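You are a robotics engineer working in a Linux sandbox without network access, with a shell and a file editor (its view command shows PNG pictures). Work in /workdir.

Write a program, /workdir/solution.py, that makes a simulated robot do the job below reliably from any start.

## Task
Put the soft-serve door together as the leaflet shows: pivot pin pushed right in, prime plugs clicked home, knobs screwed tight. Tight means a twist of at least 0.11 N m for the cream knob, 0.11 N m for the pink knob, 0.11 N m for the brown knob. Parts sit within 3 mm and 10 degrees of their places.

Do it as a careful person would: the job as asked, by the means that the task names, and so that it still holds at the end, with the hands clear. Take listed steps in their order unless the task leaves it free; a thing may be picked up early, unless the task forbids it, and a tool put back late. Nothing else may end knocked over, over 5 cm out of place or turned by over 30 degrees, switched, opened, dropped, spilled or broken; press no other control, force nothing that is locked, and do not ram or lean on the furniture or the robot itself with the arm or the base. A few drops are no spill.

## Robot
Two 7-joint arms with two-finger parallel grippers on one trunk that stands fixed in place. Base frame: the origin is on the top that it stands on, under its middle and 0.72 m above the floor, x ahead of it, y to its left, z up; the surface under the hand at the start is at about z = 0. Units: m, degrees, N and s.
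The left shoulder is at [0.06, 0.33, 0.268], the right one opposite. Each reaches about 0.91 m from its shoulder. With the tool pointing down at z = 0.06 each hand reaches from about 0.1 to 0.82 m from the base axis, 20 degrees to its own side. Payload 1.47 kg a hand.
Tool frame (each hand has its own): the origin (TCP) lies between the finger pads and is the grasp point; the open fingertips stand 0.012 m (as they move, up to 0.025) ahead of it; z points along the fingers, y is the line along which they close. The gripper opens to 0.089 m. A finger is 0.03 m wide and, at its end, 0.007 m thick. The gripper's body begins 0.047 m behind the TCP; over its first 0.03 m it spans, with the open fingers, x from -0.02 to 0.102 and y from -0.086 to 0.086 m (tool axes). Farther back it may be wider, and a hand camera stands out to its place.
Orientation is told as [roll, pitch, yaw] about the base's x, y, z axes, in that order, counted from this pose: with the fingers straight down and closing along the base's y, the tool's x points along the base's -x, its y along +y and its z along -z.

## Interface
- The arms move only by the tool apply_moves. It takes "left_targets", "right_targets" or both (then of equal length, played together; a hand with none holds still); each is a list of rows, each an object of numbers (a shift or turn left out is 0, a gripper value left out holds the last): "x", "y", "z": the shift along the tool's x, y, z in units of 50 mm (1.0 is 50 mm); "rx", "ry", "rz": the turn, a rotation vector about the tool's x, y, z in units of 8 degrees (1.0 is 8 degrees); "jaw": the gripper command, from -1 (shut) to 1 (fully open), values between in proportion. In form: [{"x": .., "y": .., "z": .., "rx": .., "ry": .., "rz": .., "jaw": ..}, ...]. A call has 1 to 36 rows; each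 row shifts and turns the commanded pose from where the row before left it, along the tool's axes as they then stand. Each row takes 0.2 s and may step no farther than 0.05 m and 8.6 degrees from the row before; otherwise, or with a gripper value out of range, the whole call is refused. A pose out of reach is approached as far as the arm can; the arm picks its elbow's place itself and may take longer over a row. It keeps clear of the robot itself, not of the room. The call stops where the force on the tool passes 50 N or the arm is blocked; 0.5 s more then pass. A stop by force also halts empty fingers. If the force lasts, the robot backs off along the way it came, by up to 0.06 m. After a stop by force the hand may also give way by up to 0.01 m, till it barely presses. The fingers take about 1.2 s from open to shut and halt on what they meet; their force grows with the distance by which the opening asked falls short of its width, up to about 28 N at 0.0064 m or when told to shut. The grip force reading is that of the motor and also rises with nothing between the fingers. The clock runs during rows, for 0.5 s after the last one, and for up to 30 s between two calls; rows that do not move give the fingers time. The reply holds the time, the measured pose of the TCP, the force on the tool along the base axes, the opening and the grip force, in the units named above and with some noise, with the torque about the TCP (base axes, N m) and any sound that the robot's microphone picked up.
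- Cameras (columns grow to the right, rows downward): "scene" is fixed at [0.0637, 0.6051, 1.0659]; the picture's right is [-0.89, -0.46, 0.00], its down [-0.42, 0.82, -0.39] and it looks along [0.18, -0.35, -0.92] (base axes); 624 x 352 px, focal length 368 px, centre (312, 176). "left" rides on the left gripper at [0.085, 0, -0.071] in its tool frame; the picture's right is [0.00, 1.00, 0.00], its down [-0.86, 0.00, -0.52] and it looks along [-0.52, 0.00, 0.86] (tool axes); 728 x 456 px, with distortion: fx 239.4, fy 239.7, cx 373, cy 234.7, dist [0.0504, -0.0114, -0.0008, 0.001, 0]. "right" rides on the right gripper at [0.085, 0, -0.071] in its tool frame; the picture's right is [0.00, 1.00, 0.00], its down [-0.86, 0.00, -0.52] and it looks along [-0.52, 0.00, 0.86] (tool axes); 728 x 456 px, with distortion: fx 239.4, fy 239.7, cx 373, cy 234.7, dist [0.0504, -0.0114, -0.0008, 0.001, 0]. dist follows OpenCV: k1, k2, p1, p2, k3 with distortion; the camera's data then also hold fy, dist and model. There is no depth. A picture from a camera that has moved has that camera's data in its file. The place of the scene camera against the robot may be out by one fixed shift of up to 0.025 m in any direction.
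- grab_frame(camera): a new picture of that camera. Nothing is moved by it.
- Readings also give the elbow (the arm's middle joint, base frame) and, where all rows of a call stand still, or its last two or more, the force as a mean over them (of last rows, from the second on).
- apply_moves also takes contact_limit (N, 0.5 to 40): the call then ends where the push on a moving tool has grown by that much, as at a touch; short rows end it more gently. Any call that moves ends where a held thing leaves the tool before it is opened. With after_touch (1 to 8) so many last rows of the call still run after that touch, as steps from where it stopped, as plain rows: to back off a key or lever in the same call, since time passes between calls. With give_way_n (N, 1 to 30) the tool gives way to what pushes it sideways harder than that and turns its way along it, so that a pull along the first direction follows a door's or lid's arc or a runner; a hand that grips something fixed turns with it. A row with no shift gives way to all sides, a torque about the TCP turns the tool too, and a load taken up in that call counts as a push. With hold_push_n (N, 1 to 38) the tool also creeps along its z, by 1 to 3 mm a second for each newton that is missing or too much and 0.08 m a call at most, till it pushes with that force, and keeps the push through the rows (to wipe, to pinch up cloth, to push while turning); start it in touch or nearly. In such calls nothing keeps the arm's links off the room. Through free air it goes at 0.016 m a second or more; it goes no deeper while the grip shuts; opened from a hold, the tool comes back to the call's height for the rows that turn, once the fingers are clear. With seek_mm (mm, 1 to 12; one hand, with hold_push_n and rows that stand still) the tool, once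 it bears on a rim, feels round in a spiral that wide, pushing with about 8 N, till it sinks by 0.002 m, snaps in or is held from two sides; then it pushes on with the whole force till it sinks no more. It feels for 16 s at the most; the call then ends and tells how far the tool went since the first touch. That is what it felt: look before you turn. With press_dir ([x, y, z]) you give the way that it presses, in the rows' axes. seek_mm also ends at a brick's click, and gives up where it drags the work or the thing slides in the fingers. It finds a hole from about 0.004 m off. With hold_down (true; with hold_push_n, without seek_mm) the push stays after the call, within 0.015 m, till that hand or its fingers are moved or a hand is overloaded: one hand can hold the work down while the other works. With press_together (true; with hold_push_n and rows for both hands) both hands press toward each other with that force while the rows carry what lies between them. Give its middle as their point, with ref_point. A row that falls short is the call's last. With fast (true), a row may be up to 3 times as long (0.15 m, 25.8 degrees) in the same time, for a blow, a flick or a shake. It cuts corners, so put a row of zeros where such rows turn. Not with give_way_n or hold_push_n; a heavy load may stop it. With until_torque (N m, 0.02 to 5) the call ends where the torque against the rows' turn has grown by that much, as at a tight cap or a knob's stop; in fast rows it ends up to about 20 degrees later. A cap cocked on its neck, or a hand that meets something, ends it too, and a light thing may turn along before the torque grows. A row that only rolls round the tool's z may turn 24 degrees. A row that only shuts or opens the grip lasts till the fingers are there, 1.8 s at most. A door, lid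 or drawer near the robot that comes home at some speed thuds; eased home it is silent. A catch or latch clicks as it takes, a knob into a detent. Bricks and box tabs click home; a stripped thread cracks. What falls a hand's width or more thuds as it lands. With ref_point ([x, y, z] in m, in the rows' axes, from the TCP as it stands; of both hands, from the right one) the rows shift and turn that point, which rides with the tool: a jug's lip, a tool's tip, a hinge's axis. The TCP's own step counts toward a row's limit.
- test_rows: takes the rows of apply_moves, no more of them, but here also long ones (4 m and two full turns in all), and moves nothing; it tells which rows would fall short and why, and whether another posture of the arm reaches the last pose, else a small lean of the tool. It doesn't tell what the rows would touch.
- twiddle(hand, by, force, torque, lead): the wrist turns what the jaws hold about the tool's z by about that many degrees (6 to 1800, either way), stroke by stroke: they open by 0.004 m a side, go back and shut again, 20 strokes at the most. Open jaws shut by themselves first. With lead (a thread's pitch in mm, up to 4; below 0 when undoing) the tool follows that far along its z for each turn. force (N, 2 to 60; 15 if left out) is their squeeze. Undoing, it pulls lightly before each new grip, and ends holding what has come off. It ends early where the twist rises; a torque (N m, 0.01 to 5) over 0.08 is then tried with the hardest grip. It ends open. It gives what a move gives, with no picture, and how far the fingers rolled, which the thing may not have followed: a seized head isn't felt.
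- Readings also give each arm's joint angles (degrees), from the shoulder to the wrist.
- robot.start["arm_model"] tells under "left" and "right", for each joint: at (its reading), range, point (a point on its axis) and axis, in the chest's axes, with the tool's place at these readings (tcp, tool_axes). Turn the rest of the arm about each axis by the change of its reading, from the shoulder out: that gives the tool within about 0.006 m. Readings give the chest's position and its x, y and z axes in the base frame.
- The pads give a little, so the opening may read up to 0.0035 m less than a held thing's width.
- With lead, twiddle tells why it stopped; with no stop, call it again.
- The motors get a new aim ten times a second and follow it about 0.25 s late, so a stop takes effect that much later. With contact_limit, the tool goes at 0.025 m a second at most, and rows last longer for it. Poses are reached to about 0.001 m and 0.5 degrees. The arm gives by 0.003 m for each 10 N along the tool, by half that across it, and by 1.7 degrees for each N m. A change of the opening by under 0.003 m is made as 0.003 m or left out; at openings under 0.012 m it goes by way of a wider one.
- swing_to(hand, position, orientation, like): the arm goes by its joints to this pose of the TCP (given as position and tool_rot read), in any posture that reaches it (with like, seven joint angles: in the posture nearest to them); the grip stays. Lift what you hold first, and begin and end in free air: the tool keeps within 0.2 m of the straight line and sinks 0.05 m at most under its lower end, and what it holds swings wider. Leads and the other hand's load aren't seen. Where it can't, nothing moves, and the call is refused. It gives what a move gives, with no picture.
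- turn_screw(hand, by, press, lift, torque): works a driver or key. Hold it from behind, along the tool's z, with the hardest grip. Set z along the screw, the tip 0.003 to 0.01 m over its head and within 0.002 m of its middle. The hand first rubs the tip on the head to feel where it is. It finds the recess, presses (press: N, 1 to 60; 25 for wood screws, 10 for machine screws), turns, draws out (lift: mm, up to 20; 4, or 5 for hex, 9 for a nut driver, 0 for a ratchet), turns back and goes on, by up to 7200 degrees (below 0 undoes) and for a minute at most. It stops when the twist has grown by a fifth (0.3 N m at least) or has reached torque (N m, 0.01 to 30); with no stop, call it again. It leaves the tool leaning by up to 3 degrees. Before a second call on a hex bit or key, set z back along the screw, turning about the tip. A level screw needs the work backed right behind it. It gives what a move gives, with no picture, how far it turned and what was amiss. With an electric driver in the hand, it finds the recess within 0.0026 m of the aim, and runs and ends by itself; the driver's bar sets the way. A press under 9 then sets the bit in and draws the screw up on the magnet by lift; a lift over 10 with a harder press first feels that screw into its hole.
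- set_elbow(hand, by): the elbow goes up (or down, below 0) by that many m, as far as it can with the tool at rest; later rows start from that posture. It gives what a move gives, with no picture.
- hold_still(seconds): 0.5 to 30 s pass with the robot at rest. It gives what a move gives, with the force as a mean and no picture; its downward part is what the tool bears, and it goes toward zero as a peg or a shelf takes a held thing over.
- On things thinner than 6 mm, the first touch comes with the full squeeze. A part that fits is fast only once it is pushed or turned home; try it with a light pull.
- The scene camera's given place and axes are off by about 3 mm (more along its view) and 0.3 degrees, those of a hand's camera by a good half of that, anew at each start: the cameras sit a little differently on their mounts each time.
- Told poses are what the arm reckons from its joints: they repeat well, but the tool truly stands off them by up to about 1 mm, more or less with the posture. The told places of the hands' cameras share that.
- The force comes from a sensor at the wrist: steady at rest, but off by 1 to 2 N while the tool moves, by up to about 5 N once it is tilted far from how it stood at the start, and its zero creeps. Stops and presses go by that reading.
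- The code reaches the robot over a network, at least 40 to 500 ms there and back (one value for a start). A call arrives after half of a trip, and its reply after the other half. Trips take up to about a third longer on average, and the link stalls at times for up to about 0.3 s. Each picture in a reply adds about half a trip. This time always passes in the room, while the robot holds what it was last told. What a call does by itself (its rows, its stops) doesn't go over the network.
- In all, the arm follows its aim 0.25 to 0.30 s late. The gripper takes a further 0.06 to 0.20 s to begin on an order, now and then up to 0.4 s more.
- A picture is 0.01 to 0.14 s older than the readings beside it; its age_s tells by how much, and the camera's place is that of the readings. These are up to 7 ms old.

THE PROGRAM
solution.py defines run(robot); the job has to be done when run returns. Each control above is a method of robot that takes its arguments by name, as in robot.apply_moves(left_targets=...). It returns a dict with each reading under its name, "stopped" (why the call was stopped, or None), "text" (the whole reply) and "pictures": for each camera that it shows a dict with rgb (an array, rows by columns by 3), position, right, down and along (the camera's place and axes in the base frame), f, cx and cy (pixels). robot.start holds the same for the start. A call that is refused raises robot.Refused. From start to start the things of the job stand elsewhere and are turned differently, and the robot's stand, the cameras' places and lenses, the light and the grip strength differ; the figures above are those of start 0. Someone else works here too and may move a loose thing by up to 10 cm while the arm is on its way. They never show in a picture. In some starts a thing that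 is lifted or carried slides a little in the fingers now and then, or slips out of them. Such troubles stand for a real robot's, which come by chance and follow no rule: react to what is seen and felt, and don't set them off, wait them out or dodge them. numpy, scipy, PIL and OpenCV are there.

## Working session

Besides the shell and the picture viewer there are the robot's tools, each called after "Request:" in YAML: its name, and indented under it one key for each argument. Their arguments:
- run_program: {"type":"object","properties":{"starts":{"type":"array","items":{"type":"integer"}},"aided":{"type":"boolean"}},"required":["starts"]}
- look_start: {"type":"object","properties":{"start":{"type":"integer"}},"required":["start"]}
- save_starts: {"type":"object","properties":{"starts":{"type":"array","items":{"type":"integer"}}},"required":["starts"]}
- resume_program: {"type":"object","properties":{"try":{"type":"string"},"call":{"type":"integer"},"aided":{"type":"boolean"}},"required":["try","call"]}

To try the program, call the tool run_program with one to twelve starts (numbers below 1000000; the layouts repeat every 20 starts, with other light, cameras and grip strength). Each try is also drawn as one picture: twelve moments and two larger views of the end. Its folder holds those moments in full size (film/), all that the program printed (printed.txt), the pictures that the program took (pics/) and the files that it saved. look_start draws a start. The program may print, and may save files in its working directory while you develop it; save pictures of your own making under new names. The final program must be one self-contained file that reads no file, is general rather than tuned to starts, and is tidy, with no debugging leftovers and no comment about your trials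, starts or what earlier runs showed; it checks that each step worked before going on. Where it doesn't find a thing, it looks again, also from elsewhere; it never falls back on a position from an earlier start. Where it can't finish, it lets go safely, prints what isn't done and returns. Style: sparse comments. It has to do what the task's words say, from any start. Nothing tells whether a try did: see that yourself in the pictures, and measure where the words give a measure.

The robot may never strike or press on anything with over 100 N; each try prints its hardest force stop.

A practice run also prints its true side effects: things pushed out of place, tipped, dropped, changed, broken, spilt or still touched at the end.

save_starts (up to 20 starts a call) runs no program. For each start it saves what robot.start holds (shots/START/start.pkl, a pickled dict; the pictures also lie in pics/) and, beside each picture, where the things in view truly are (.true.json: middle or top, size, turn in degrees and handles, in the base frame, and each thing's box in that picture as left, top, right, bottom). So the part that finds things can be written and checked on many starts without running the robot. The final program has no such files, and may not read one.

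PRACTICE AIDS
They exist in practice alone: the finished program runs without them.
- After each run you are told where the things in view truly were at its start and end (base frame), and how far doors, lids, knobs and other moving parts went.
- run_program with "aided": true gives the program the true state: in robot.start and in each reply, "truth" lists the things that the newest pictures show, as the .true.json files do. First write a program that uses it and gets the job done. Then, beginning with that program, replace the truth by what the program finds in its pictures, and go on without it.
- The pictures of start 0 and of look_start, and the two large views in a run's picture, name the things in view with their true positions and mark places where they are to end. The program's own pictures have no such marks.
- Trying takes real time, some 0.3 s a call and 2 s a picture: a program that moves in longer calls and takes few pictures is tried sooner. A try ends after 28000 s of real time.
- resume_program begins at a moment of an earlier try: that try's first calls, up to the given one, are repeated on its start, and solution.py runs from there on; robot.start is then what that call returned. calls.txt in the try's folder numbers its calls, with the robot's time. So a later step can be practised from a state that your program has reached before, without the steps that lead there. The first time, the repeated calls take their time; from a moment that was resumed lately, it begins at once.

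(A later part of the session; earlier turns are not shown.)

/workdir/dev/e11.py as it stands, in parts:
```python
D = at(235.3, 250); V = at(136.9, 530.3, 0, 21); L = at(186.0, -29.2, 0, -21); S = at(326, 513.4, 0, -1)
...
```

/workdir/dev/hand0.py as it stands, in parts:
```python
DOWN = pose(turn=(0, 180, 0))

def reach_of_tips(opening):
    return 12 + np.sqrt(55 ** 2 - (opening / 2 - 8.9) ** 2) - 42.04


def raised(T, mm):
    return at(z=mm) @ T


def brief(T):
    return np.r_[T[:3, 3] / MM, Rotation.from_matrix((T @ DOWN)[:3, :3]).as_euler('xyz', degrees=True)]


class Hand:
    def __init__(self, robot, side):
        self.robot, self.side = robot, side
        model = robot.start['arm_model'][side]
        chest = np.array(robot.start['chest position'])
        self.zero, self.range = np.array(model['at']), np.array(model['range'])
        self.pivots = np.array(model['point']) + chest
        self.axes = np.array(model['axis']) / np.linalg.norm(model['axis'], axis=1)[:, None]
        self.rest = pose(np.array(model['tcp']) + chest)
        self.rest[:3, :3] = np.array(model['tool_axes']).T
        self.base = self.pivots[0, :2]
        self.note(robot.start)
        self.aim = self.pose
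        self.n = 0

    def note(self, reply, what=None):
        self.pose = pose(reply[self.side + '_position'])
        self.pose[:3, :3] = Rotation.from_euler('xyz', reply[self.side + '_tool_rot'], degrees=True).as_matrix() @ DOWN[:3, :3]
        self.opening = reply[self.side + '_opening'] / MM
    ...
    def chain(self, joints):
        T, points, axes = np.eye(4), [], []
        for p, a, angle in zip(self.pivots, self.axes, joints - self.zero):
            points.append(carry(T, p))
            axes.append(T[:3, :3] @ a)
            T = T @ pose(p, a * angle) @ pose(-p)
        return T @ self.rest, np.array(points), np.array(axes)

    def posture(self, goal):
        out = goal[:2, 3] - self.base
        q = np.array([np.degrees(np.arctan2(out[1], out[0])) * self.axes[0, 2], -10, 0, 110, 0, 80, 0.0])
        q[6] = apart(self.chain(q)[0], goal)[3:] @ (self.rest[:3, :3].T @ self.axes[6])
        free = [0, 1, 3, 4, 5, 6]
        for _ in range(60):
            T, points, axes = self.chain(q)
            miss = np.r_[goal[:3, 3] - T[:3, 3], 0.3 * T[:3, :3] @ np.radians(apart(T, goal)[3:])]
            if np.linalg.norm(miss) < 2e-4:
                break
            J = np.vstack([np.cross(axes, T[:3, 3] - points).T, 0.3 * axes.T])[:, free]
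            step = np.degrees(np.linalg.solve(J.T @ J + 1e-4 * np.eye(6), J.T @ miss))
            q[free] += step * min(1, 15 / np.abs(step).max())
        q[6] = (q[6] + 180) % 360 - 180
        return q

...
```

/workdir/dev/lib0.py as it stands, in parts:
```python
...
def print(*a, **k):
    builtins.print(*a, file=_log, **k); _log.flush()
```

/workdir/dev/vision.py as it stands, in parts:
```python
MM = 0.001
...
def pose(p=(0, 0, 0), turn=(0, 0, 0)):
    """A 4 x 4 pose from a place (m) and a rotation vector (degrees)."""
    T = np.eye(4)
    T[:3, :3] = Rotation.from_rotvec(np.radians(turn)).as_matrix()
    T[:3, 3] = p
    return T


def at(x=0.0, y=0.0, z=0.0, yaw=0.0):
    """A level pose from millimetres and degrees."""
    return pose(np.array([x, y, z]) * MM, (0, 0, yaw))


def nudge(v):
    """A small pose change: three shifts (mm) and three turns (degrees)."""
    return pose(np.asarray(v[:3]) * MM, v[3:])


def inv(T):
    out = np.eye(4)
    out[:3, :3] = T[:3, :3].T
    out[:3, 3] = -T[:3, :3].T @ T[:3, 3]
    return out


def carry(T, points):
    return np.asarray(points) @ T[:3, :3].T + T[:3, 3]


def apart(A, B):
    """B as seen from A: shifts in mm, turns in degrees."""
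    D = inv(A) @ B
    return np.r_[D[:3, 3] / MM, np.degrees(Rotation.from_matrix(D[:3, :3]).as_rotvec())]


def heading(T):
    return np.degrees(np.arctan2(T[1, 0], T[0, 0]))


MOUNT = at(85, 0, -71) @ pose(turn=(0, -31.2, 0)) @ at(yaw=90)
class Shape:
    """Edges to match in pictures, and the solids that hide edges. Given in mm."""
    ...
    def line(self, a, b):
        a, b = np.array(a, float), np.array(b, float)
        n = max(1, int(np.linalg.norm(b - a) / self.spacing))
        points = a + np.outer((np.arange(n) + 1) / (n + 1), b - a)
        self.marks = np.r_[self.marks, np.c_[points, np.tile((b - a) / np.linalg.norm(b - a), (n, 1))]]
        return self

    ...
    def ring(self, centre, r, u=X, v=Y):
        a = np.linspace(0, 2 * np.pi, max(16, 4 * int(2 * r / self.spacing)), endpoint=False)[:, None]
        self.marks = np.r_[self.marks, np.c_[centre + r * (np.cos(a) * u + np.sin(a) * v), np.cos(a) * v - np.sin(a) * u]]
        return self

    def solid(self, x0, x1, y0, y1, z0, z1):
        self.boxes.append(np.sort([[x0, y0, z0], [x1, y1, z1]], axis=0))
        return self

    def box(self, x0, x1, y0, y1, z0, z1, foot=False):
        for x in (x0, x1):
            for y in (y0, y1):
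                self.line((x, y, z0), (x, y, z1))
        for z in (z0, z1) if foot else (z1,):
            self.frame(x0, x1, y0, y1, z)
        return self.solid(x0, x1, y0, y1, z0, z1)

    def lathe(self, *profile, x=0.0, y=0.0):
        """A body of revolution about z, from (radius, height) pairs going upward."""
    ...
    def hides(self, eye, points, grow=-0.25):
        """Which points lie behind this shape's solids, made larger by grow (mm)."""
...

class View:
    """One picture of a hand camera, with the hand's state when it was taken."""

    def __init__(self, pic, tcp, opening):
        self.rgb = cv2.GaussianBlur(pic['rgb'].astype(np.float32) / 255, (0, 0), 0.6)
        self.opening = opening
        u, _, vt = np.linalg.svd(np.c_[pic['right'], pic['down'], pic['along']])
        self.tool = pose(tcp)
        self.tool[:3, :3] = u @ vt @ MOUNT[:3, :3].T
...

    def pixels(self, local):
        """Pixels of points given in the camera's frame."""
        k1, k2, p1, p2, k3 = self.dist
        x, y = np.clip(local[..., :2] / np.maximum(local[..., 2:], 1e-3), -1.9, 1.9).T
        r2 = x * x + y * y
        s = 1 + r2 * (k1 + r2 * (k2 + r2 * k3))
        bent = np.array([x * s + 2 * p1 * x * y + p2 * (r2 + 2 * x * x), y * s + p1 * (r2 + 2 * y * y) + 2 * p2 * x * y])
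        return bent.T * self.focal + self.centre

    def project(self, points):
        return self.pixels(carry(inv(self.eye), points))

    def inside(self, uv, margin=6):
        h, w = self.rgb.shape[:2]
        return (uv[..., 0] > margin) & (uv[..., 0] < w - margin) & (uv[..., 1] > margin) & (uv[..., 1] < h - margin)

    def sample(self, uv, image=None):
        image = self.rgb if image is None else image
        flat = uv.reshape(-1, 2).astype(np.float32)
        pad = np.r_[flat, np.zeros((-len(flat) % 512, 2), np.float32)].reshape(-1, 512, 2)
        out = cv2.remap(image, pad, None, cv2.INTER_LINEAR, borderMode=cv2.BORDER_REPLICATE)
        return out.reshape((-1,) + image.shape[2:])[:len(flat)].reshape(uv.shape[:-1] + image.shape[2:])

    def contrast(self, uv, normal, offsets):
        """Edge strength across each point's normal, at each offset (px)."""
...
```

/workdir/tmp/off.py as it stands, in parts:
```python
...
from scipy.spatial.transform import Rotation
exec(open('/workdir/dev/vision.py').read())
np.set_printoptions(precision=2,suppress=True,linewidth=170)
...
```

View /workdir/tmp/a.png

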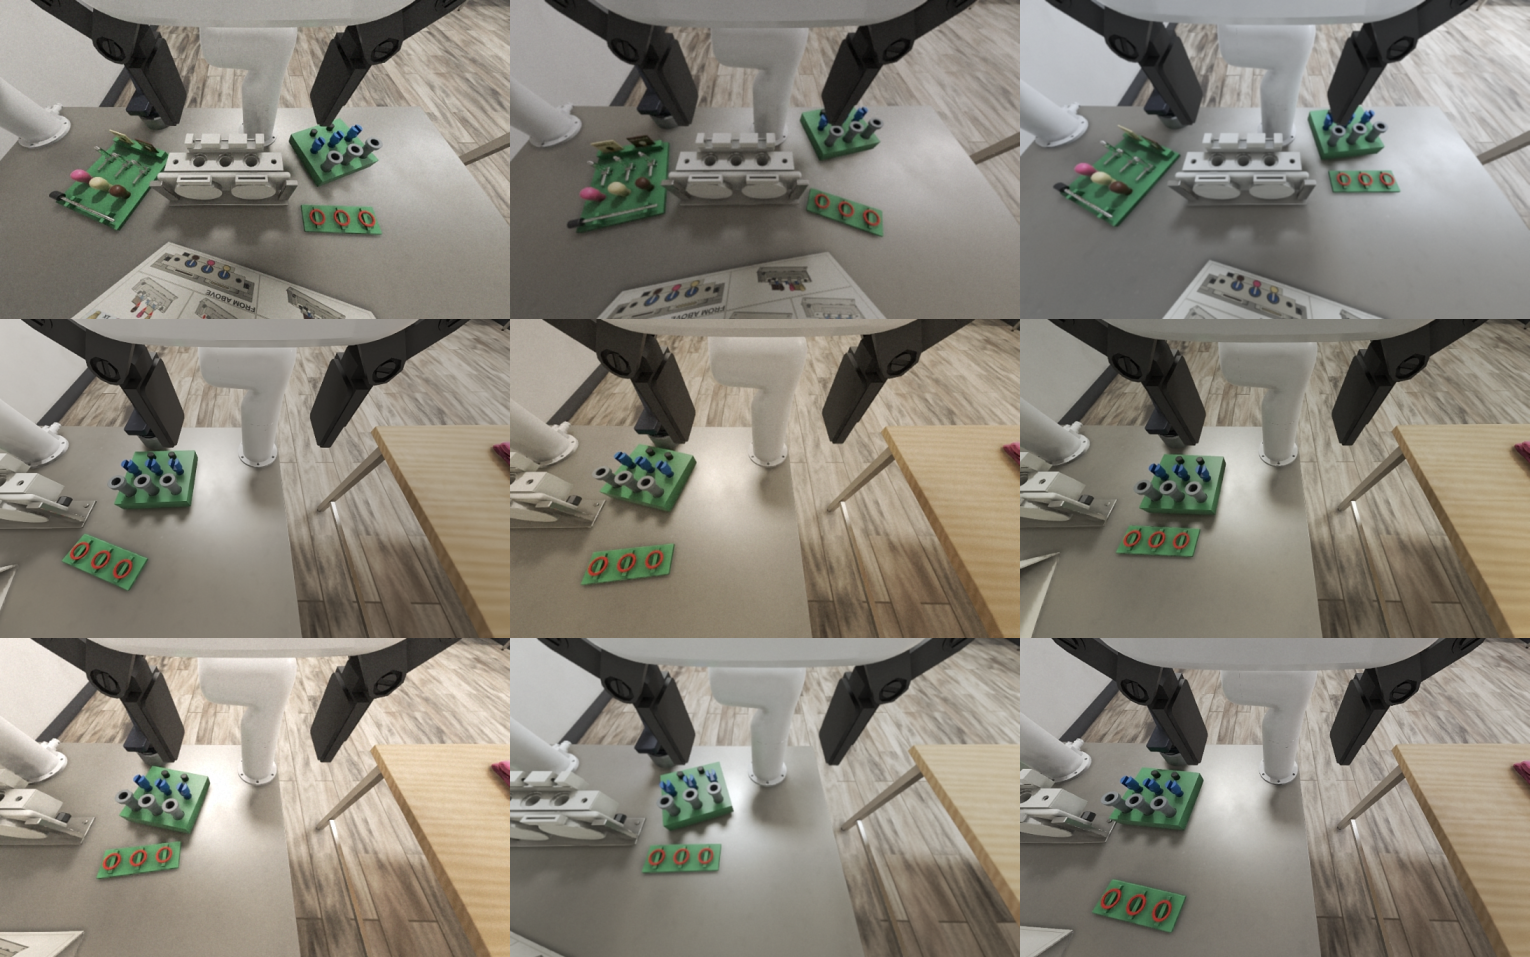

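```bash
cd /workdir && python3 - <<'EOF'
s=open('dev/vision.py').read()
i=s.index("class View:")
s=s[:i]+'''def reach_of_tips(opening):
    """How far the fingertips stand ahead of the TCP (mm) at this opening (mm)."""
    return 12 + np.sqrt(55 ** 2 - (opening / 2 - 8.9) ** 2) - 42.04


def hand_shape(opening):
    half, tip = opening / 2, reach_of_tips(opening)
    shape = Shape().solid(-30, 30, -90, 90, -90, -49)
    for s in (-1, 1):
        shape.solid(-16, 16, s * (half + 0.2), s * (half + 9), tip - 45, tip)
        shape.solid(-14, 14, s * (half + 1), s * (half + 14), tip - 60, tip - 17)
        shape.solid(-20, 20, s * (half + 1), s * 90, -75, tip - 43)
    return shape


class View:
    """One picture of a hand camera, with the hand's state when it was taken."""

    def __init__(self, pic, tcp, opening, trim):
        self.rgb = cv2.GaussianBlur(pic['rgb'].astype(np.float32) / 255, (0, 0), 0.6)
        u, _, vt = np.linalg.svd(np.c_[pic['right'], pic['down'], pic['along']])
        self.tool = pose(tcp)
        self.tool[:3, :3] = u @ vt @ MOUNT[:3, :3].T
        self.eye = self.tool @ MOUNT @ trim
        self.hand = hand_shape(opening), self.tool
        self.focal = np.array([pic['f'], pic.get('fy', pic['f'])])
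        self.centre = np.array([pic['cx'], pic['cy']])
        self.dist = np.array(pic.get('dist', np.zeros(5)), float)

'''+s[s.index("    def pixels(self"):]
s+='''
    def rays(self, uv):
        K = np.array([[self.focal[0], 0, self.centre[0]], [0, self.focal[1], self.centre[1]], [0, 0, 1]])
        flat = cv2.undistortPoints(np.reshape(uv, (-1, 1, 2)).astype(float), K, self.dist)[:, 0]
        return np.c_[flat, np.ones(len(flat))] @ self.eye[:3, :3].T

    def covered(self, points, bodies):
        hidden = np.zeros(len(points), bool)
        for shape, T in bodies + [self.hand]:
            hidden |= shape.hides(carry(inv(T), self.eye[:3, 3]), carry(inv(T), points))
        return hidden

    def clear_pixels(self):
        """A mask of the picture that is 1 where the hand is not in the way."""
        h, w = self.rgb.shape[:2]
        uv = np.stack(np.meshgrid(np.arange(2, w, 4), np.arange(2, h, 4)), -1)
        free = ~self.covered(self.eye[:3, 3] + self.rays(uv), []).reshape(uv.shape[:2])
        return cv2.resize(cv2.erode(free.astype(np.uint8), np.ones((3, 3))), (w, h)).astype(np.float32)

    def edges(self, bodies, others):
        """The bodies' edge points that show here, with their pixels and normals."""
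        points, tangents = [], []
        for shape, T in bodies:
            p, t, real = shape.edges(carry(inv(T), self.eye[:3, 3]))
            points.append(carry(T, p[real]))
            tangents.append(t[real] @ T[:3, :3].T)
        points, tangents = np.vstack(points), np.vstack(tangents)
        uv = self.project(points)
        normal = (self.project(points + tangents * 1e-4) - uv)[:, ::-1] * (1, -1)
        length = np.linalg.norm(normal, axis=1)
        keep = self.inside(uv) & (length > 0.02) & (carry(inv(self.eye), points)[:, 2] > 0.03)
        keep &= ~self.covered(points, bodies + others)
        return points[keep], uv[keep], normal[keep] / length[keep, None]

    def nearest_edges(self, uv, normal, reach):
        """For each point, the offset (px) of the likeliest edge within reach, and its strength from 0 to 1."""
        s = np.arange(-reach - 0.5, reach + 0.51, 0.5)
        g = self.contrast(uv, normal, s)
        peaks = (g[:, 1:-1] >= g[:, :-2]) & (g[:, 1:-1] > g[:, 2:])
        merit = peaks * np.sqrt(g[:, 1:-1]) * np.exp(-0.5 * (s[1:-1] / (0.6 * reach)) ** 2)
        k, i = merit.argmax(1) + 1, np.arange(len(uv))
        a, b, c = g[i, k - 1], g[i, k], g[i, k + 1]
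        found = peaks.any(1)
        return found * (s[k] + 0.25 * (a - c) / np.minimum(a - 2 * b + c, -1e-9)), found * np.clip((b - 0.03) / 0.08, 0, 1)


def placed(members, frame):
    return [(shape, frame @ T) for shape, T in members]


def support(views, bodies, others=()):
    """The share of the bodies' visible edges that the pictures confirm, and how many points that rests on."""
    hits = []
    for view in views:
        _, uv, normal = view.edges(bodies, list(others))
        if len(uv):
            offset, strength = view.nearest_edges(uv, normal, 2)
            hits.extend(np.minimum(2 * strength, 1) / (1 + (offset / 1.1) ** 4))
    return (np.mean(hits) if hits else 0.0), len(hits)


def fit(views, members, frame, sigma, others=(), reaches=(6, 4, 3, 2, 1.5), trim_sigma=(1e-6,) * 6):
    """Moves the frame till its members' edges lie on those in the pictures.

    sigma is how far it may be off, as for nudge. With trim_sigma the camera's seat on its mount is found too.
    """
    start, trim = frame, np.eye(4)
    prior = 1 / np.square(np.r_[sigma, trim_sigma])
    steps = [nudge(0.01 * e) for e in np.eye(6)]
    for reach in reaches:
        rows = [np.zeros((0, 14))]
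        for view in views:
            points, uv, normal = view.edges(placed(members, frame), list(others))
            if len(uv):
                own, seen = carry(inv(frame), points), carry(inv(view.eye), points)
                moved = [view.project(carry(frame @ D, own)) for D in steps] + [view.pixels(carry(inv(D), seen)) for D in steps]
                rows.append(np.c_[(((np.array(moved) - uv) * normal).sum(2) / 0.01).T, np.transpose(view.nearest_edges(uv, normal, reach))])
        rows = np.vstack(rows)
        J, offset, strength = rows[:, :12], rows[:, 12], rows[:, 13]
        step, drift = np.zeros(12), np.r_[apart(start, frame), apart(np.eye(4), trim)]
        for _ in range(8):
            weight = strength / (1 + ((offset - J @ step) / (0.25 * reach)) ** 2)
            step = np.linalg.solve(J.T @ (J * weight[:, None]) + np.diag(prior), J.T @ (weight * offset) - prior * drift)
        frame, trim = frame @ nudge(step[:6]), trim @ nudge(step[6:])
        for view in views:
            view.eye = view.eye @ nudge(step[6:])
    return frame, trim


def greenness(rgb):
    r, g, b = np.moveaxis(rgb, -1, 0)
    return np.clip(((g - np.maximum(r, b)) / (g + 0.04) - 0.06) / 0.1, 0, 1)


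def plan_edges(views, grid, z):
    """The pictures' edges laid on the plane at height z: a map for each of eight directions, and one of greenness."""
    maps, green, count = 0, 0, 0
    points = np.c_[grid.reshape(-1, 2), np.full(grid[..., 0].size, z * MM)]
    for view in views:
        uv = view.project(points).reshape(grid.shape)
        ahead = (carry(inv(view.eye), points)[:, 2] > 0.03).reshape(grid.shape[:2])
        seen = view.inside(uv) * ahead * view.sample(uv, view.clear_pixels())
        top = view.sample(uv)
        dx, dy = np.gradient(top / (cv2.blur(top.mean(2), (5, 5))[..., None] + 0.25), axis=(0, 1))
        tensor = (dx * dx - dy * dy).sum(2) + 2j * (dx * dy).sum(2)
        strength = np.minimum(np.sqrt(np.abs(tensor)) / 0.07, 1)
        turned = np.array([strength * np.cos(np.angle(tensor) - k * np.pi / 4) for k in range(8)], np.float32)
        maps = maps + seen * np.array([cv2.GaussianBlur(m, (0, 0), 0.8) for m in turned])
        green, count = green + seen * greenness(top), count + seen
    return (maps / np.maximum(count, 1)).astype(np.float32), (green / np.maximum(count, 1)).astype(np.float32)


def locate(views, members, middle, span, yaws, plate=None, cell=2 * MM):
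    """The level poses within span of middle at which the members' upper edges match best.

    plate is a green face (x0, x1, y0, y1, z) that has to show there too.
    """
    marks = np.vstack([np.c_[carry(T, s.marks[:, :3] * MM), s.marks[:, 3:] @ T[:3, :3].T] for s, T in members])
    marks = marks[np.abs(marks[:, 5]) < 0.01]
    marks = marks[::len(marks) // 500 + 1]
    pad = int(np.linalg.norm(marks[:, :2], axis=1).max() / cell) + 2
    nx, ny = (np.array(span) / cell).astype(int)
    grid = middle + cell * np.moveaxis(np.mgrid[-nx - pad:nx + pad + 1, -ny - pad:ny + pad + 1], 0, -1)
    levels = np.round(marks[:, 2] / MM / 2) * 2
    maps = {z: plan_edges(views, grid, z)[0] for z in np.unique(levels)}
    green = plan_edges(views, grid, plate[4])[1] if plate else None

    def window(image, point):
        i, j = np.round(point[:2] / cell).astype(int) + pad
        return image[i:i + 2 * nx + 1, j:j + 2 * ny + 1]

    found = []
    for yaw in yaws:
        turn = at(yaw=yaw)
        across = np.round((np.degrees(np.arctan2(marks[:, 4], marks[:, 3])) + yaw + 90) / 22.5).astype(int) % 8
        score = sum(window(maps[z][k], p) for z, k, p in zip(levels, across, carry(turn, marks[:, :3]))) / len(marks)
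        if plate:
            spots = [(x * MM, y * MM, 0) for x in np.linspace(*plate[:2], 9)[1::2] for y in np.linspace(*plate[2:4], 13)[1::2]]
            score *= np.minimum(sum(window(green, p) for p in carry(turn, spots)) / len(spots) / 0.5, 1)
        i, j = np.unravel_index(score.argmax(), score.shape)
        found.append((score[i, j], pose((*grid[i + pad, j + pad], 0)) @ turn))
    return sorted(found, key=lambda f: -f[0])[:3]
'''
open('dev/vision.py','w').write(s)
EOF
cp dev/vision.py tmp/vision_new.py
cat > dev/models.py <<'EOF'


def door_shape():
    s = Shape(4).frame(-21.4, 21.7, -120, 120, 125).solid(-21.4, 21.7, -120, 120, 65, 125)
    for y in (-55, 0, 55):
        s.ring((0, y, 125), 17.6)
    for side in (-1, 1):
        s.ring((2, side * 102, 124.6), 5.05)
        s.box(-46.3, -21.3, side * 8.8, side * 46.2, 138, 158.3).box(-46.3, -21.3, side * 63.8, side * 78, 138, 158.3)
        s.box(35.7, 49.8, side * 24, side * 86, 119, 134).frame(40.9, 44.5, side * 29.6, side * 80.2, 134)
    return s.solid(-46, -22.3, -78, 78, 112, 138).solid(22, 32, -130, 130, 20, 117)


def seal_rack_shape():
    s = Shape(4).box(-30, 30, -85, 85, 3, 11)
    for y in (-55, 0, 55):
        s.box(-23.5, 23.5, y - 4, y + 4, 11, 19)
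    return s


def valve_shape():
    s = Shape(2.5).lathe((9, 2), (9, 53), (12.4, 55), (12.4, 65.5), (12.4, 82)).ring((0, 0, 82), 12.4)
    s.drums.pop()
    for side in (-1, 1):
        for z in (65.5, 82):
            s.line((-11, side * 4.3, z), (11, side * 4.3, z))
        s.solid(-9, 9, side * 4.3, side * 8, 65.5, 82).solid(-5, 5, side * 4.3, side * 11.5, 65.5, 82)
    s.marks = s.marks[np.abs(s.marks[:, 1]) > 4.2]
    return s


DOOR = door_shape()
SEAL_RACK = seal_rack_shape()
VALVE_RACK = Shape(4).box(-75, 85, -85, 85, 3, 41.6)
LEVER_RACK = Shape(4).box(-70, 140, -90, 90, 3, 15).box(-65, -45, -80, 80, 15, 35)
SEAL = Shape(3).ring((0, 0, 2), 17).ring((0, 0, 2), 12.4)
LINER = Shape(3).lathe((11.9, 18), (11.9, 81), (17, 81), (17, 90)).ring((0, 0, 90), 17).ring((0, 0, 81), 17).ring((0, 0, 90), 9.1)
VALVE = valve_shape()
LEVER = Shape(2.5).box(-9, 9, -8, 8, 0, 21).box(9, 40, -3, 3, 12, 19).lathe((5.5, 21), (5.5, 60.5), (3, 60.5), (3, 71)).ring((0, 0, 60.5), 5.5)
PIN = Shape(3).lathe((3, 0), (3, 154), (9, 154), (9, 174)).ring((0, 0, 154), 9).ring((0, 0, 174), 9)
CARD = Shape(3).box(-1.5, 1.5, -25, 25, 0, 60, foot=True)
PLUG = Shape(2).lathe((4.8, 1), (4.8, 22.6), (9, 22.6), (9, 39)).ring((0, 0, 40), 8.3)
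KNOB = Shape(3).lathe((9.3, 0), (9.3, 13), (11.5, 21), (13, 29), (13, 41), (11, 45), (7.4, 47.5))
EOF
cat > tmp/on.py <<'EOF'
import pickle, json, glob, time, re
for f in ('head','vision','models'): exec(open(f'/workdir/dev/{f}.py').read())
np.set_printoptions(precision=2,suppress=True,linewidth=170)
def recview(r,trim=np.eye(4)):
    v=View(r['pic'],r['position'],r['opening']*1000,trim); v.raw=r['pic']['rgb']; return v
def flat(T): return np.r_[T[:3,3]*1000,heading(T)]
def draw(v,bodies,others=[],scale=2,crop=None,gamma=.7,centre=None):
    im=cv2.resize(np.ascontiguousarray((255*(v.raw[...,::-1]/255)**gamma).astype('uint8')),None,fx=scale,fy=scale,interpolation=cv2.INTER_CUBIC)
    pts=v.edges(bodies,others)[1] if bodies else []
    for u in pts: cv2.circle(im,tuple(np.round(((u+0.5)*scale-0.5)*16).astype(int)),14,(255,0,255),-1,cv2.LINE_AA,4)
    if crop is not None:
        w,h=crop; c=np.array(centre)*scale if centre is not None else ((np.min(pts,0)+np.max(pts,0))/2*scale).astype(int)
        x=int(np.clip(c[0]-w//2,0,im.shape[1]-w)); y=int(np.clip(c[1]-h//2,0,im.shape[0]-h)); im=im[y:y+h,x:x+w]
    return im
def sheet(ims,cols,path='/workdir/tmp/a.png'):
    ims=list(ims)
    while len(ims)%cols: ims.append(ims[0]*0)
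    cv2.imwrite(path,np.vstack([np.hstack(ims[i:i+cols]) for i in range(0,len(ims),cols)]))
EOF
cat > tmp/t3.py <<'EOF'
exec(open('tmp/on.py').read())
R={'seal':([(SEAL_RACK,at())]+[(SEAL,at(0,y,19)) for y in (-55,0,55)],(-30,30,-85,85,11)),
 'valve':([(VALVE_RACK,at())]+[(s,at(x,y,7)) for s,x in ((LINER,55),(VALVE,0)) for y in (-55,0,55)]+[(PLUG,at(-50,y,19)) for y in (-28,28)],(-75,85,-85,85,41.6)),
 'lever':([(LEVER_RACK,at())]+[(s,at(x,y,z)) for s,x,z in ((LEVER,0,6),(KNOB,70,15)) for y in (-55,0,55)]+[(CARD,at(-55,y,15)) for y in (-40,40)]+[(PIN,at(125,85,32.5)@pose(turn=(90,0,0)))],(-70,140,-90,90,15))}
for s in (0,1,2,5,9,11,12,14,19):
    d=pickle.load(open(f'runs/007_start{s}/rec.pkl','rb')); r=d['rec']; V=[recview(r['over1']),recview(r['over-1'])]
    t=time.time(); c=locate(V,[(DOOR,at())],np.array([.27,0]),(.15,.5),np.arange(-30,31,2.)); T=fit(V,[(DOOR,at())],c[0][1],(10,10,2,.05,.05,5))[0]
    print(s,'door',round(c[0][0],2),flat(c[0][1]),flat(T),np.round(support(V,[(DOOR,T)]),2),round(time.time()-t,1)); D=T
    for n,(m,pl) in R.items():
        t=time.time(); c=locate(V,m,np.array([.25,D[1,3]]),(.22,.45),np.arange(-180,180,3.),pl); T=fit(V,m,c[0][1],(10,10,2,.05,.05,5),[(DOOR,D)])[0]
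        print('  ',n,[round(x[0],2) for x in c],[round(heading(x[1])) for x in c],flat(c[0][1]),flat(T),np.round(support(V,placed(m,T),[(DOOR,D)]),2),round(time.time()-t,1))
EOF
python3 tmp/t3.py
```

```text
0 door 0.62 [236. 252.   0.   0.] [234.74 251.06  -1.01  -0.09] [  0.72 654.  ] 0.7
   seal [np.float32(0.67), np.float32(0.67), np.float32(0.67)] [0, -180, 177] [326.   513.06   0.     0.  ] [325.2  514.72  -2.97  -1.22] [  0.88 442.  ] 1.9
   valve [np.float32(0.52), np.float32(0.44), np.float32(0.42)] [21, 24, 18] [138.   531.06   0.    21.  ] [136.68 531.39  -2.54  21.12] [  0.89 890.  ] 3.2
   lever [np.float32(0.39), np.float32(0.35), np.float32(0.31)] [-21, -18, -24] [188.   -28.94   0.   -21.  ] [185.84 -25.72  -4.91 -21.06] [   0.75 2232.  ] 3.0
1 door 0.61 [234. 254.   0.   0.] [234.44 253.59  -1.29   0.19] [  0.64 651.  ] 0.7
   seal [np.float32(0.68), np.float32(0.68), np.float32(0.65)] [-18, 162, 159] [308.   507.59   0.   -18.  ] [307.81 507.85  -1.33 -19.16] [  0.79 442.  ] 1.8
   valve [np.float32(0.29), np.float32(0.27), np.float32(0.26)] [15, 12, 18] [ 68.   539.59   0.    15.  ] [ 66.44 539.92  -1.77  13.83] [  0.74 749.  ] 2.6
   lever [np.float32(0.34), np.float32(0.32), np.float32(0.28)] [12, 15, 9] [200.   -40.41   0.    12.  ] [197.59 -43.78  -3.77  12.76] [   0.74 2265.  ] 2.4
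2 door 0.58 [234. 250.   0.   0.] [235.42 249.7    3.17  -0.03] [  0.59 629.  ] 0.8
   seal [np.float32(0.64), np.float32(0.64), np.float32(0.62)] [-180, 0, 3] [ 232.   551.7    0.  -180. ] [ 231.15  552.29   -0.48 -179.45] [  0.69 444.  ] 2.1
   valve [np.float32(0.29), np.float32(0.28), np.float32(0.22)] [9, 6, -90] [ 70.  525.7   0.    9. ] [ 68.39 528.64  -2.03   7.02] [  0.69 804.  ] 3.3
   lever [np.float32(0.38), np.float32(0.37), np.float32(0.29)] [-24, -27, -21] [178.  -62.3   0.  -24. ] [176.51 -60.18  -0.72 -25.45] [   0.71 2218.  ] 2.5
5 door 0.63 [ 238. -250.    0.    0.] [ 238.16 -250.78    1.81   -0.11] [  0.77 573.  ] 0.8
   seal [np.float32(0.68), np.float32(0.68), np.float32(0.67)] [162, -18, 159] [368.   -12.78   0.   162.  ] [368.02 -11.67  -0.27 160.84] [  0.85 888.  ] 2.0
   valve [np.float32(0.55), np.float32(0.48), np.float32(0.41)] [3, 0, 6] [164.    61.22   0.     3.  ] [164.76  60.99  -0.29   2.04] [   0.88 1926.  ] 2.6
   lever [np.float32(0.43), np.float32(0.38), np.float32(0.33)] [-9, -6, -12] [ 170.   -520.78    0.     -9.  ] [ 171.05 -519.92    1.11   -8.4 ] [   0.86 1132.  ] 2.7
9 door 0.6 [ 236. -250.    0.    0.] [ 237.5  -250.12    1.67    0.17] [  0.73 575.  ] 0.7
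   seal [np.float32(0.67), np.float32(0.67), np.float32(0.65)] [-174, 6, 3] [ 376.     23.88    0.   -174.  ] [ 375.82   24.38    1.92 -175.21] [  0.83 888.  ] 2.0
   valve [np.float32(0.53), np.float32(0.46), np.float32(0.39)] [-15, -12, -18] [158.    11.88   0.   -15.  ] [158.72  12.34   0.29 -14.47] [   0.85 1892.  ] 2.8
   lever [np.float32(0.44), np.float32(0.38), np.float32(0.34)] [3, 0, 6] [ 172.   -568.12    0.      3.  ] [ 169.95 -567.57   -0.47    2.38] [   0.84 1126.  ] 2.6
11 door 0.59 [ 234. -250.    0.    0.] [ 234.54 -249.6    -0.14   -0.05] [  0.71 585.  ] 0.8
   seal [np.float32(0.68), np.float32(0.68), np.float32(0.64)] [177, -3, -6] [330.   48.4   0.  177. ] [330.36  48.48  -0.2  176.18] [  0.84 888.  ] 2.0
   valve [np.float32(0.55), np.float32(0.47), np.float32(0.41)] [-3, 0, -6] [182.   82.4   0.   -3. ] [181.67  83.15  -0.3   -2.64] [   0.85 1920.  ] 2.9
   lever [np.float32(0.4), np.float32(0.35), np.float32(0.32)] [0, 3, -3] [ 140.  -563.6    0.     0. ] [ 137.9  -565.17   -1.72    0.12] [   0.81 1090.  ] 2.8
12 door 0.6 [ 236. -252.    0.    0.] [ 235.81 -251.7     1.13   -0.  ] [  0.74 578.  ] 0.9
   seal [np.float32(0.68), np.float32(0.68), np.float32(0.63)] [6, -174, -171] [332.   52.3   0.    6. ] [331.38  52.88  -0.18   6.54] [  0.84 888.  ] 2.0
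   valve [np.float32(0.53), np.float32(0.43), np.float32(0.42)] [-12, -9, -15] [172.   84.3   0.  -12. ] [171.17  85.04  -0.86 -12.03] [   0.88 1928.  ] 2.8
   lever [np.float32(0.46), np.float32(0.45), np.float32(0.34)] [-3, 0, -6] [ 268.  -497.7    0.    -3. ] [ 269.73 -496.33    2.8    -1.55] [   0.8 1102. ] 2.5
14 door 0.56 [ 236. -150.    0.    0.] [ 236.77 -149.53   -0.94   -0.07] [  0.54 846.  ] 0.7
   seal [np.float32(0.65), np.float32(0.65), np.float32(0.62)] [0, -180, 3] [328.   124.47   0.     0.  ] [328.36 125.03  -0.81   0.53] [  0.64 880.  ] 2.1
   valve [np.float32(0.5), np.float32(0.45), np.float32(0.36)] [18, 21, 15] [156.   126.47   0.    18.  ] [155.51 127.09  -1.39  18.75] [   0.73 1865.  ] 3.0
   lever [np.float32(0.46), np.float32(0.37), np.float32(0.36)] [18, 21, -162] [ 214.   -479.53    0.     18.  ] [ 212.97 -480.     -1.13   18.81] [   0.75 1119.  ] 2.5
19 door 0.55 [ 234. -248.    0.    0.] [ 233.9  -248.76   -1.46    0.05] [  0.64 589.  ] 0.7
   seal [np.float32(0.62), np.float32(0.62), np.float32(0.58)] [168, -12, 171] [418.    39.24   0.   168.  ] [415.59  38.08  -3.14 168.16] [  0.6 888. ] 1.9
   valve [np.float32(0.49), np.float32(0.43), np.float32(0.39)] [-6, -9, -3] [168.     9.24   0.    -6.  ] [167.17   8.65  -2.91  -6.43] [   0.81 1919.  ] 2.5
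   lever [np.float32(0.33), np.float32(0.32), np.float32(0.31)] [-159, 21, -156] [ 194.   -546.76    0.   -159.  ] [ 194.53 -548.78   -1.97 -159.98] [   0.31 1044.  ] 2.4
```

```bash
cd /workdir
cat > tmp/t4.py <<'EOF'
exec(open('tmp/on.py').read()); exec(open('dev/hand0.py').read())
class R: start=pickle.load(open('shots/0/start.pkl','rb'))
a=Hand(R,'left'); b=Hand(R,'right'); print(a.range.T, b.range.T)
def T(x,y,z,yaw,lean=0,roll=0): return at(x,y,z,yaw)@DOWN@pose(turn=(roll,lean,0))
for n,h,t in (('lever',a,T(203,305,188,180)),('seal',a,T(235,305,151,180)),('plug door',a,T(237,352,152,180)),('pinR',b,T(203,-346,165,90)),('pinR roll',b,T(203,-346,165,90,0,12)),('pinR roll-',b,T(203,-346,165,90,0,-12)),('plug',a,T(16,491,69,188)),('plug',a,T(16,491,69,-82,12)),('plug',a,T(16,491,69,-82,-12)),('valve',a,T(70,471,97,188)),('liner',a,T(124,479,113,188)),('valve8',a,T(72,468,97,181)),('valve8 lean',a,T(72,468,97,181,0,10)),('valve8 lean',a,T(72,468,97,181,0,-10)),('liner8',a,T(127,469,113,181)),('card',b,T(120,-473,82,82)),('card',b,T(120,-473,82,82,12)),('card',b,T(120,-473,82,82,-12)),('lever5',b,T(177,-465,57,172))):
    print(n,h.posture(t).round())
EOF
python3 tmp/t4.py; grep -h "^test" runs/00[345]*/log.txt runs/00[345]*/printed.txt 2>/dev/null | cut -c1-330 | grep -v "every row" | head -30
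```

```text
[[-175. -116. -175.   -3. -175.  -95. -175.]
 [ 175.  118.  175.  181.  175.  178.  175.]] [[-175. -116. -175.   -3. -175.  -95. -175.]
 [ 175.  118.  175.  181.  175.  178.  175.]]
lever [ 10. -79.   0. 172.   0.  87.  10.]
seal [  8. -67.   0. 175.   0.  72.   8.]
plug door [ -7. -66.   0. 175.   0.  71.  -7.]
pinR [ -6. -81.   0. 176.   0.  84.  84.]
pinR roll [ -10. -107.    0.  183.    2.   92.   80.]
pinR roll- [ -5. -60.   0. 169.  -1.  83.  85.]
plug [-105.  -61.    0.  187.    0.   54.  -97.]
plug [-109. -133.    0.  203.    2.   98.  -10.]
plug [-104.  -39.    0.  177.   -2.   54.   -5.]
valve [-86. -84.   0. 188.   0.  76. -78.]
liner [-67. -72.   0. 183.   0.  69. -59.]
valve8 [-85. -86.   0. 188.   0.  78. -84.]
valve8 lean [ -82. -136.    0.  197.   -2.  109.  -82.]
valve8 lean [-86. -60.   0. 181.   1.  70. -86.]
liner8 [-64. -76.   0. 184.   0.  72. -63.]
card [-67. -72.   0. 188.  -0.  64.  31.]
card [ -54. -122.    0.  199.   -8.   95.   43.]
card [-74. -48.   0. 179.   6.  61.  21.]
lever5 [-49. -50.   0. 186.  -0.  44. -41.]
test [0.2   0.295 0.16 ] [ 0. -0. 90.] left hand would fall short: row 2 (row 2: the arm would meet the robot's body; short by 0.066 m and 0.0 degrees; another posture of the arm reaches the last pose)
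test [0.2   0.295 0.16 ] [  0.  -0. -90.] left hand would fall short: row 2 (row 2: the arm would meet the robot's body; short by 0.06 m and 0.0 degrees; another posture of the arm reaches the last pose)
test [0.2   0.295 0.16 ] [  0.   0. -45.] left hand would fall short: row 2 (row 2: the arm would meet the robot's body; short by 0.075 m and 0.0 degrees; another posture of the arm reaches the last pose)
test [0.2   0.295 0.22 ] [  0.   0. -45.] left hand would fall short: row 2 (row 2: the arm would meet the robot's body; short by 0.015 m and 0.0 degrees; another posture of the arm reaches the last pose)
test [0.1   0.487 0.05 ] [-0.  0.  0.] left hand would fall short: row 2 (row 2: joint 2, 4 at its end (1 is at the shoulder); short by 0.01 m and 0.0 degrees; another posture of the arm reaches the last pose)
test [0.1   0.487 0.05 ] [ -0.   0. -90.] left hand would fall short: row 2 (row 2: joint 2, 4 at its end (1 is at the shoulder); short by 0.01 m and 0.0 degrees; another posture of the arm reaches the last pose)
test [0.1   0.487 0.05 ] [ -0.   0. 180.] left hand would fall short: row 2 (row 2: joint 2, 4 at its end (1 is at the shoulder); short by 0.015 m and 0.0 degrees; another posture of the arm reaches the last pose)
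test [0.1   0.487 0.05 ] [  -0.   -0. -135.] left hand would fall short: row 2 (row 2: joint 2, 4 at its end (1 is at the shoulder); short by 0.014 m and 0.0 degrees; another posture of the arm reaches the last pose)
```

```bash
cd /workdir && sed -i 's/    def posture(self, goal):/    def posture(self, goal, roll=0):/; s/-10, 0, 110, 0, 80, 0.0/-10, roll, 110, 0, 80, 0.0/' dev/hand0.py && cat > tmp/t4.py <<'EOF'
exec(open('tmp/on.py').read()); exec(open('dev/hand0.py').read())
class R: start=pickle.load(open('shots/0/start.pkl','rb'))
a=Hand(R,'left'); b=Hand(R,'right')
def T(x,y,z,yaw,lean=0,roll=0): return at(x,y,z,yaw)@DOWN@pose(turn=(roll,lean,0))
for n,h,t in (('plug',a,T(16,491,69,188)),('valve8',a,T(72,468,97,181)),('card',b,T(120,-473,82,82)),('lever5',b,T(177,-465,57,172))):
  for j in (0,10,20,30,45,60,90,-30):
    q=h.posture(t,j); _,P,A=h.chain(q); q2=h.posture(raised(t,320-t[2,3]*1000),j); print(n,j,q.round(),np.abs(apart(h.chain(q)[0],t)).max().round(1),(P[3]*1000).round(),(P[5]*1000).round(),q2.round())
EOF
python3 tmp/t4.py
```

```text
plug 0 [-105.  -61.    0.  187.    0.   54.  -97.] 0.0 [121. 107. 455.] [ 36. 418. 316.] [-105.  -63.    0.  146.    0.   97.  -97.]
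plug 10 [-110.  -61.   10.  187.   11.   54. -103.] 0.0 [147. 114. 454.] [ 44. 420. 316.] [-127.  -65.   10.  146.    9.   99. -113.]
plug 20 [-115.  -62.   20.  187.   21.   56. -109.] 0.0 [175. 123. 448.] [ 51. 423. 316.] [-153.  -71.   20.  145.   20.  105. -133.]
plug 30 [-120.  -64.   30.  186.   32.   59. -115.] 0.1 [204. 132. 438.] [ 58. 428. 316.] [-175.  -78.   30.  143.   29.  111. -150.]
plug 45 [-129.  -69.   45.  185.   46.   66. -125.] 0.0 [253. 151. 407.] [ 68. 435. 316.] [-182.  -89.   45.  145.   42.  113. -158.]
plug 60 [-140.  -81.   60.  183.   60.   80. -135.] 0.0 [308. 182. 340.] [ 76. 445. 316.] [-186. -100.   60.  149.   52.  115. -166.]
plug 90 [-225.  172.   90.  179.  -97.  172.  -44.] 0.2 [ -6. 338. -22.] [-31. 431. 316.] [-158.   -7.   90.  127.    1.   64.  -59.]
plug -30 [-91. -64. -30. 186. -32.  59. -79.] 0.1 [ 37.  87. 438.] [ 12. 415. 316.] [-36. -78. -30. 143. -29. 111. -45.]
valve8 0 [-85. -86.   0. 188.   0.  78. -84.] 0.0 [ 35.  42. 341.] [ 65. 392. 344.] [-85. -70.   0. 148.   0. 102. -84.]
valve8 10 [-90. -86.  10. 188.  10.  78. -91.] 0.0 [ 70.  41. 338.] [ 74. 392. 344.] [-111.  -72.   10.  147.   10.  104. -104.]
valve8 20 [-95. -87.  20. 188.  20.  80. -97.] 0.0 [106.  43. 331.] [ 83. 393. 344.] [-148.  -81.   20.  145.   22.  114. -134.]
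valve8 30 [-102.  -90.   30.  187.   30.   84. -104.] 0.1 [145.  49. 316.] [ 92. 395. 344.] [-151.  -80.   30.  145.   27.  112. -135.]
valve8 45 [-113.  -97.   45.  185.   45.   93. -116.] 0.1 [210.  73. 270.] [106. 400. 344.] [-156.  -93.   45.  149.   40.  114. -143.]
valve8 60 [-131. -116.   60.  182.   59.  115. -132.] 0.0 [274. 153. 161.] [124. 412. 344.] [-143. -100.   60.  156.   51.  110. -139.]
valve8 90 [-212.  175.   90.  182.  -81.  174.  -23.] 22.7 [ 11. 361. -24.] [ -0. 433. 320.] [-131.   -8.   90.  129.    1.   65.  -38.]
valve8 -30 [-69. -90. -30. 187. -30.  84. -64.] 0.1 [-72.  67. 316.] [ 40. 399. 344.] [-19. -80. -30. 145. -27. 112. -33.]
card 0 [-67. -72.   0. 188.  -0.  64.  31.] 0.0 [-42. -87. 407.] [  91. -403.  329.] [-67. -66.   0. 147.   0.  99.  31.]
card 10 [-72. -73.  10. 188.  11.  65.  25.] 0.0 [-14. -76. 405.] [  98. -400.  329.] [-90. -68.  10. 146.   9. 101.  13.]
card 20 [-77. -74.  20. 187.  21.  67.  19.] 0.0 [ 16. -66. 398.] [ 106. -398.  329.] [-120.  -75.   20.  145.   20.  108.  -10.]
card 30 [-82. -75.  30. 187.  31.  70.  12.] 0.0 [ 49. -57. 386.] [ 114. -397.  329.] [-135.  -79.   30.  144.   28.  111.  -21.]
card 45 [-92. -81.  45. 185.  46.  78.   2.] 0.0 [107. -47. 348.] [ 128. -397.  329.] [-129.  -71.   45.  146.   32.  100.  -12.]
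card 60 [-104.  -95.   60.  183.   60.   94.   -9.] 0.0 [177. -57. 266.] [ 142. -400.  329.] [-137. -100.   60.  153.   52.  112.  -32.]
card 90 [-158.  180.   90.  189. -179.  188.   31.] 3.3 [  81. -378.  -25.] [  89. -402.  325.] [-117.   -8.   90.  128.    1.   64.   72.]
card -30 [-52. -75. -30. 187. -31.  70.  49.] 0.0 [-127. -131.  386.] [  70. -416.  329.] [  1. -79. -30. 144. -29. 111.  83.]
lever5 0 [-49. -50.   0. 186.  -0.  44. -41.] 0.0 [ -65. -186.  496.] [ 127. -408.  304.] [-49. -61.   0. 145.   0.  96. -41.]
lever5 10 [-54. -50.  10. 186.  11.  44. -47.] 0.0 [ -47. -169.  495.] [ 134. -403.  304.] [-69. -62.  10. 145.   9.  97. -56.]
lever5 20 [-59. -51.  20. 186.  22.  46. -53.] 0.1 [ -27. -152.  490.] [ 140. -398.  304.] [-93. -68.  20. 144.  19. 102. -73.]
lever5 30 [-64. -52.  30. 185.  32.  48. -59.] 0.0 [  -6. -135.  483.] [ 148. -395.  304.] [-120.  -78.   30.  142.   30.  111.  -94.]
lever5 45 [-73. -57.  45. 183.  47.  55. -68.] 0.0 [  31. -103.  458.] [ 159. -391.  304.] [-126.  -87.   45.  144.   42.  112. -100.]
lever5 60 [-84. -68.  60. 182.  61.  67. -77.] 0.0 [ 78. -66. 404.] [ 171. -389.  304.] [-110.  -69.   60.  149.   43.   89.  -85.]
lever5 90 [-176.  139.   90.  178.  -92.  139.   10.] 0.2 [-128. -396.   47.] [ 101. -467.  304.] [-105.   -7.   90.  127.    1.   64.   -5.]
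lever5 -30 [-34. -52. -30. 185. -32.  48. -23.] 0.0 [-124. -237.  483.] [ 112. -426.  304.] [ 22. -78. -30. 142. -30. 111.  12.]
```

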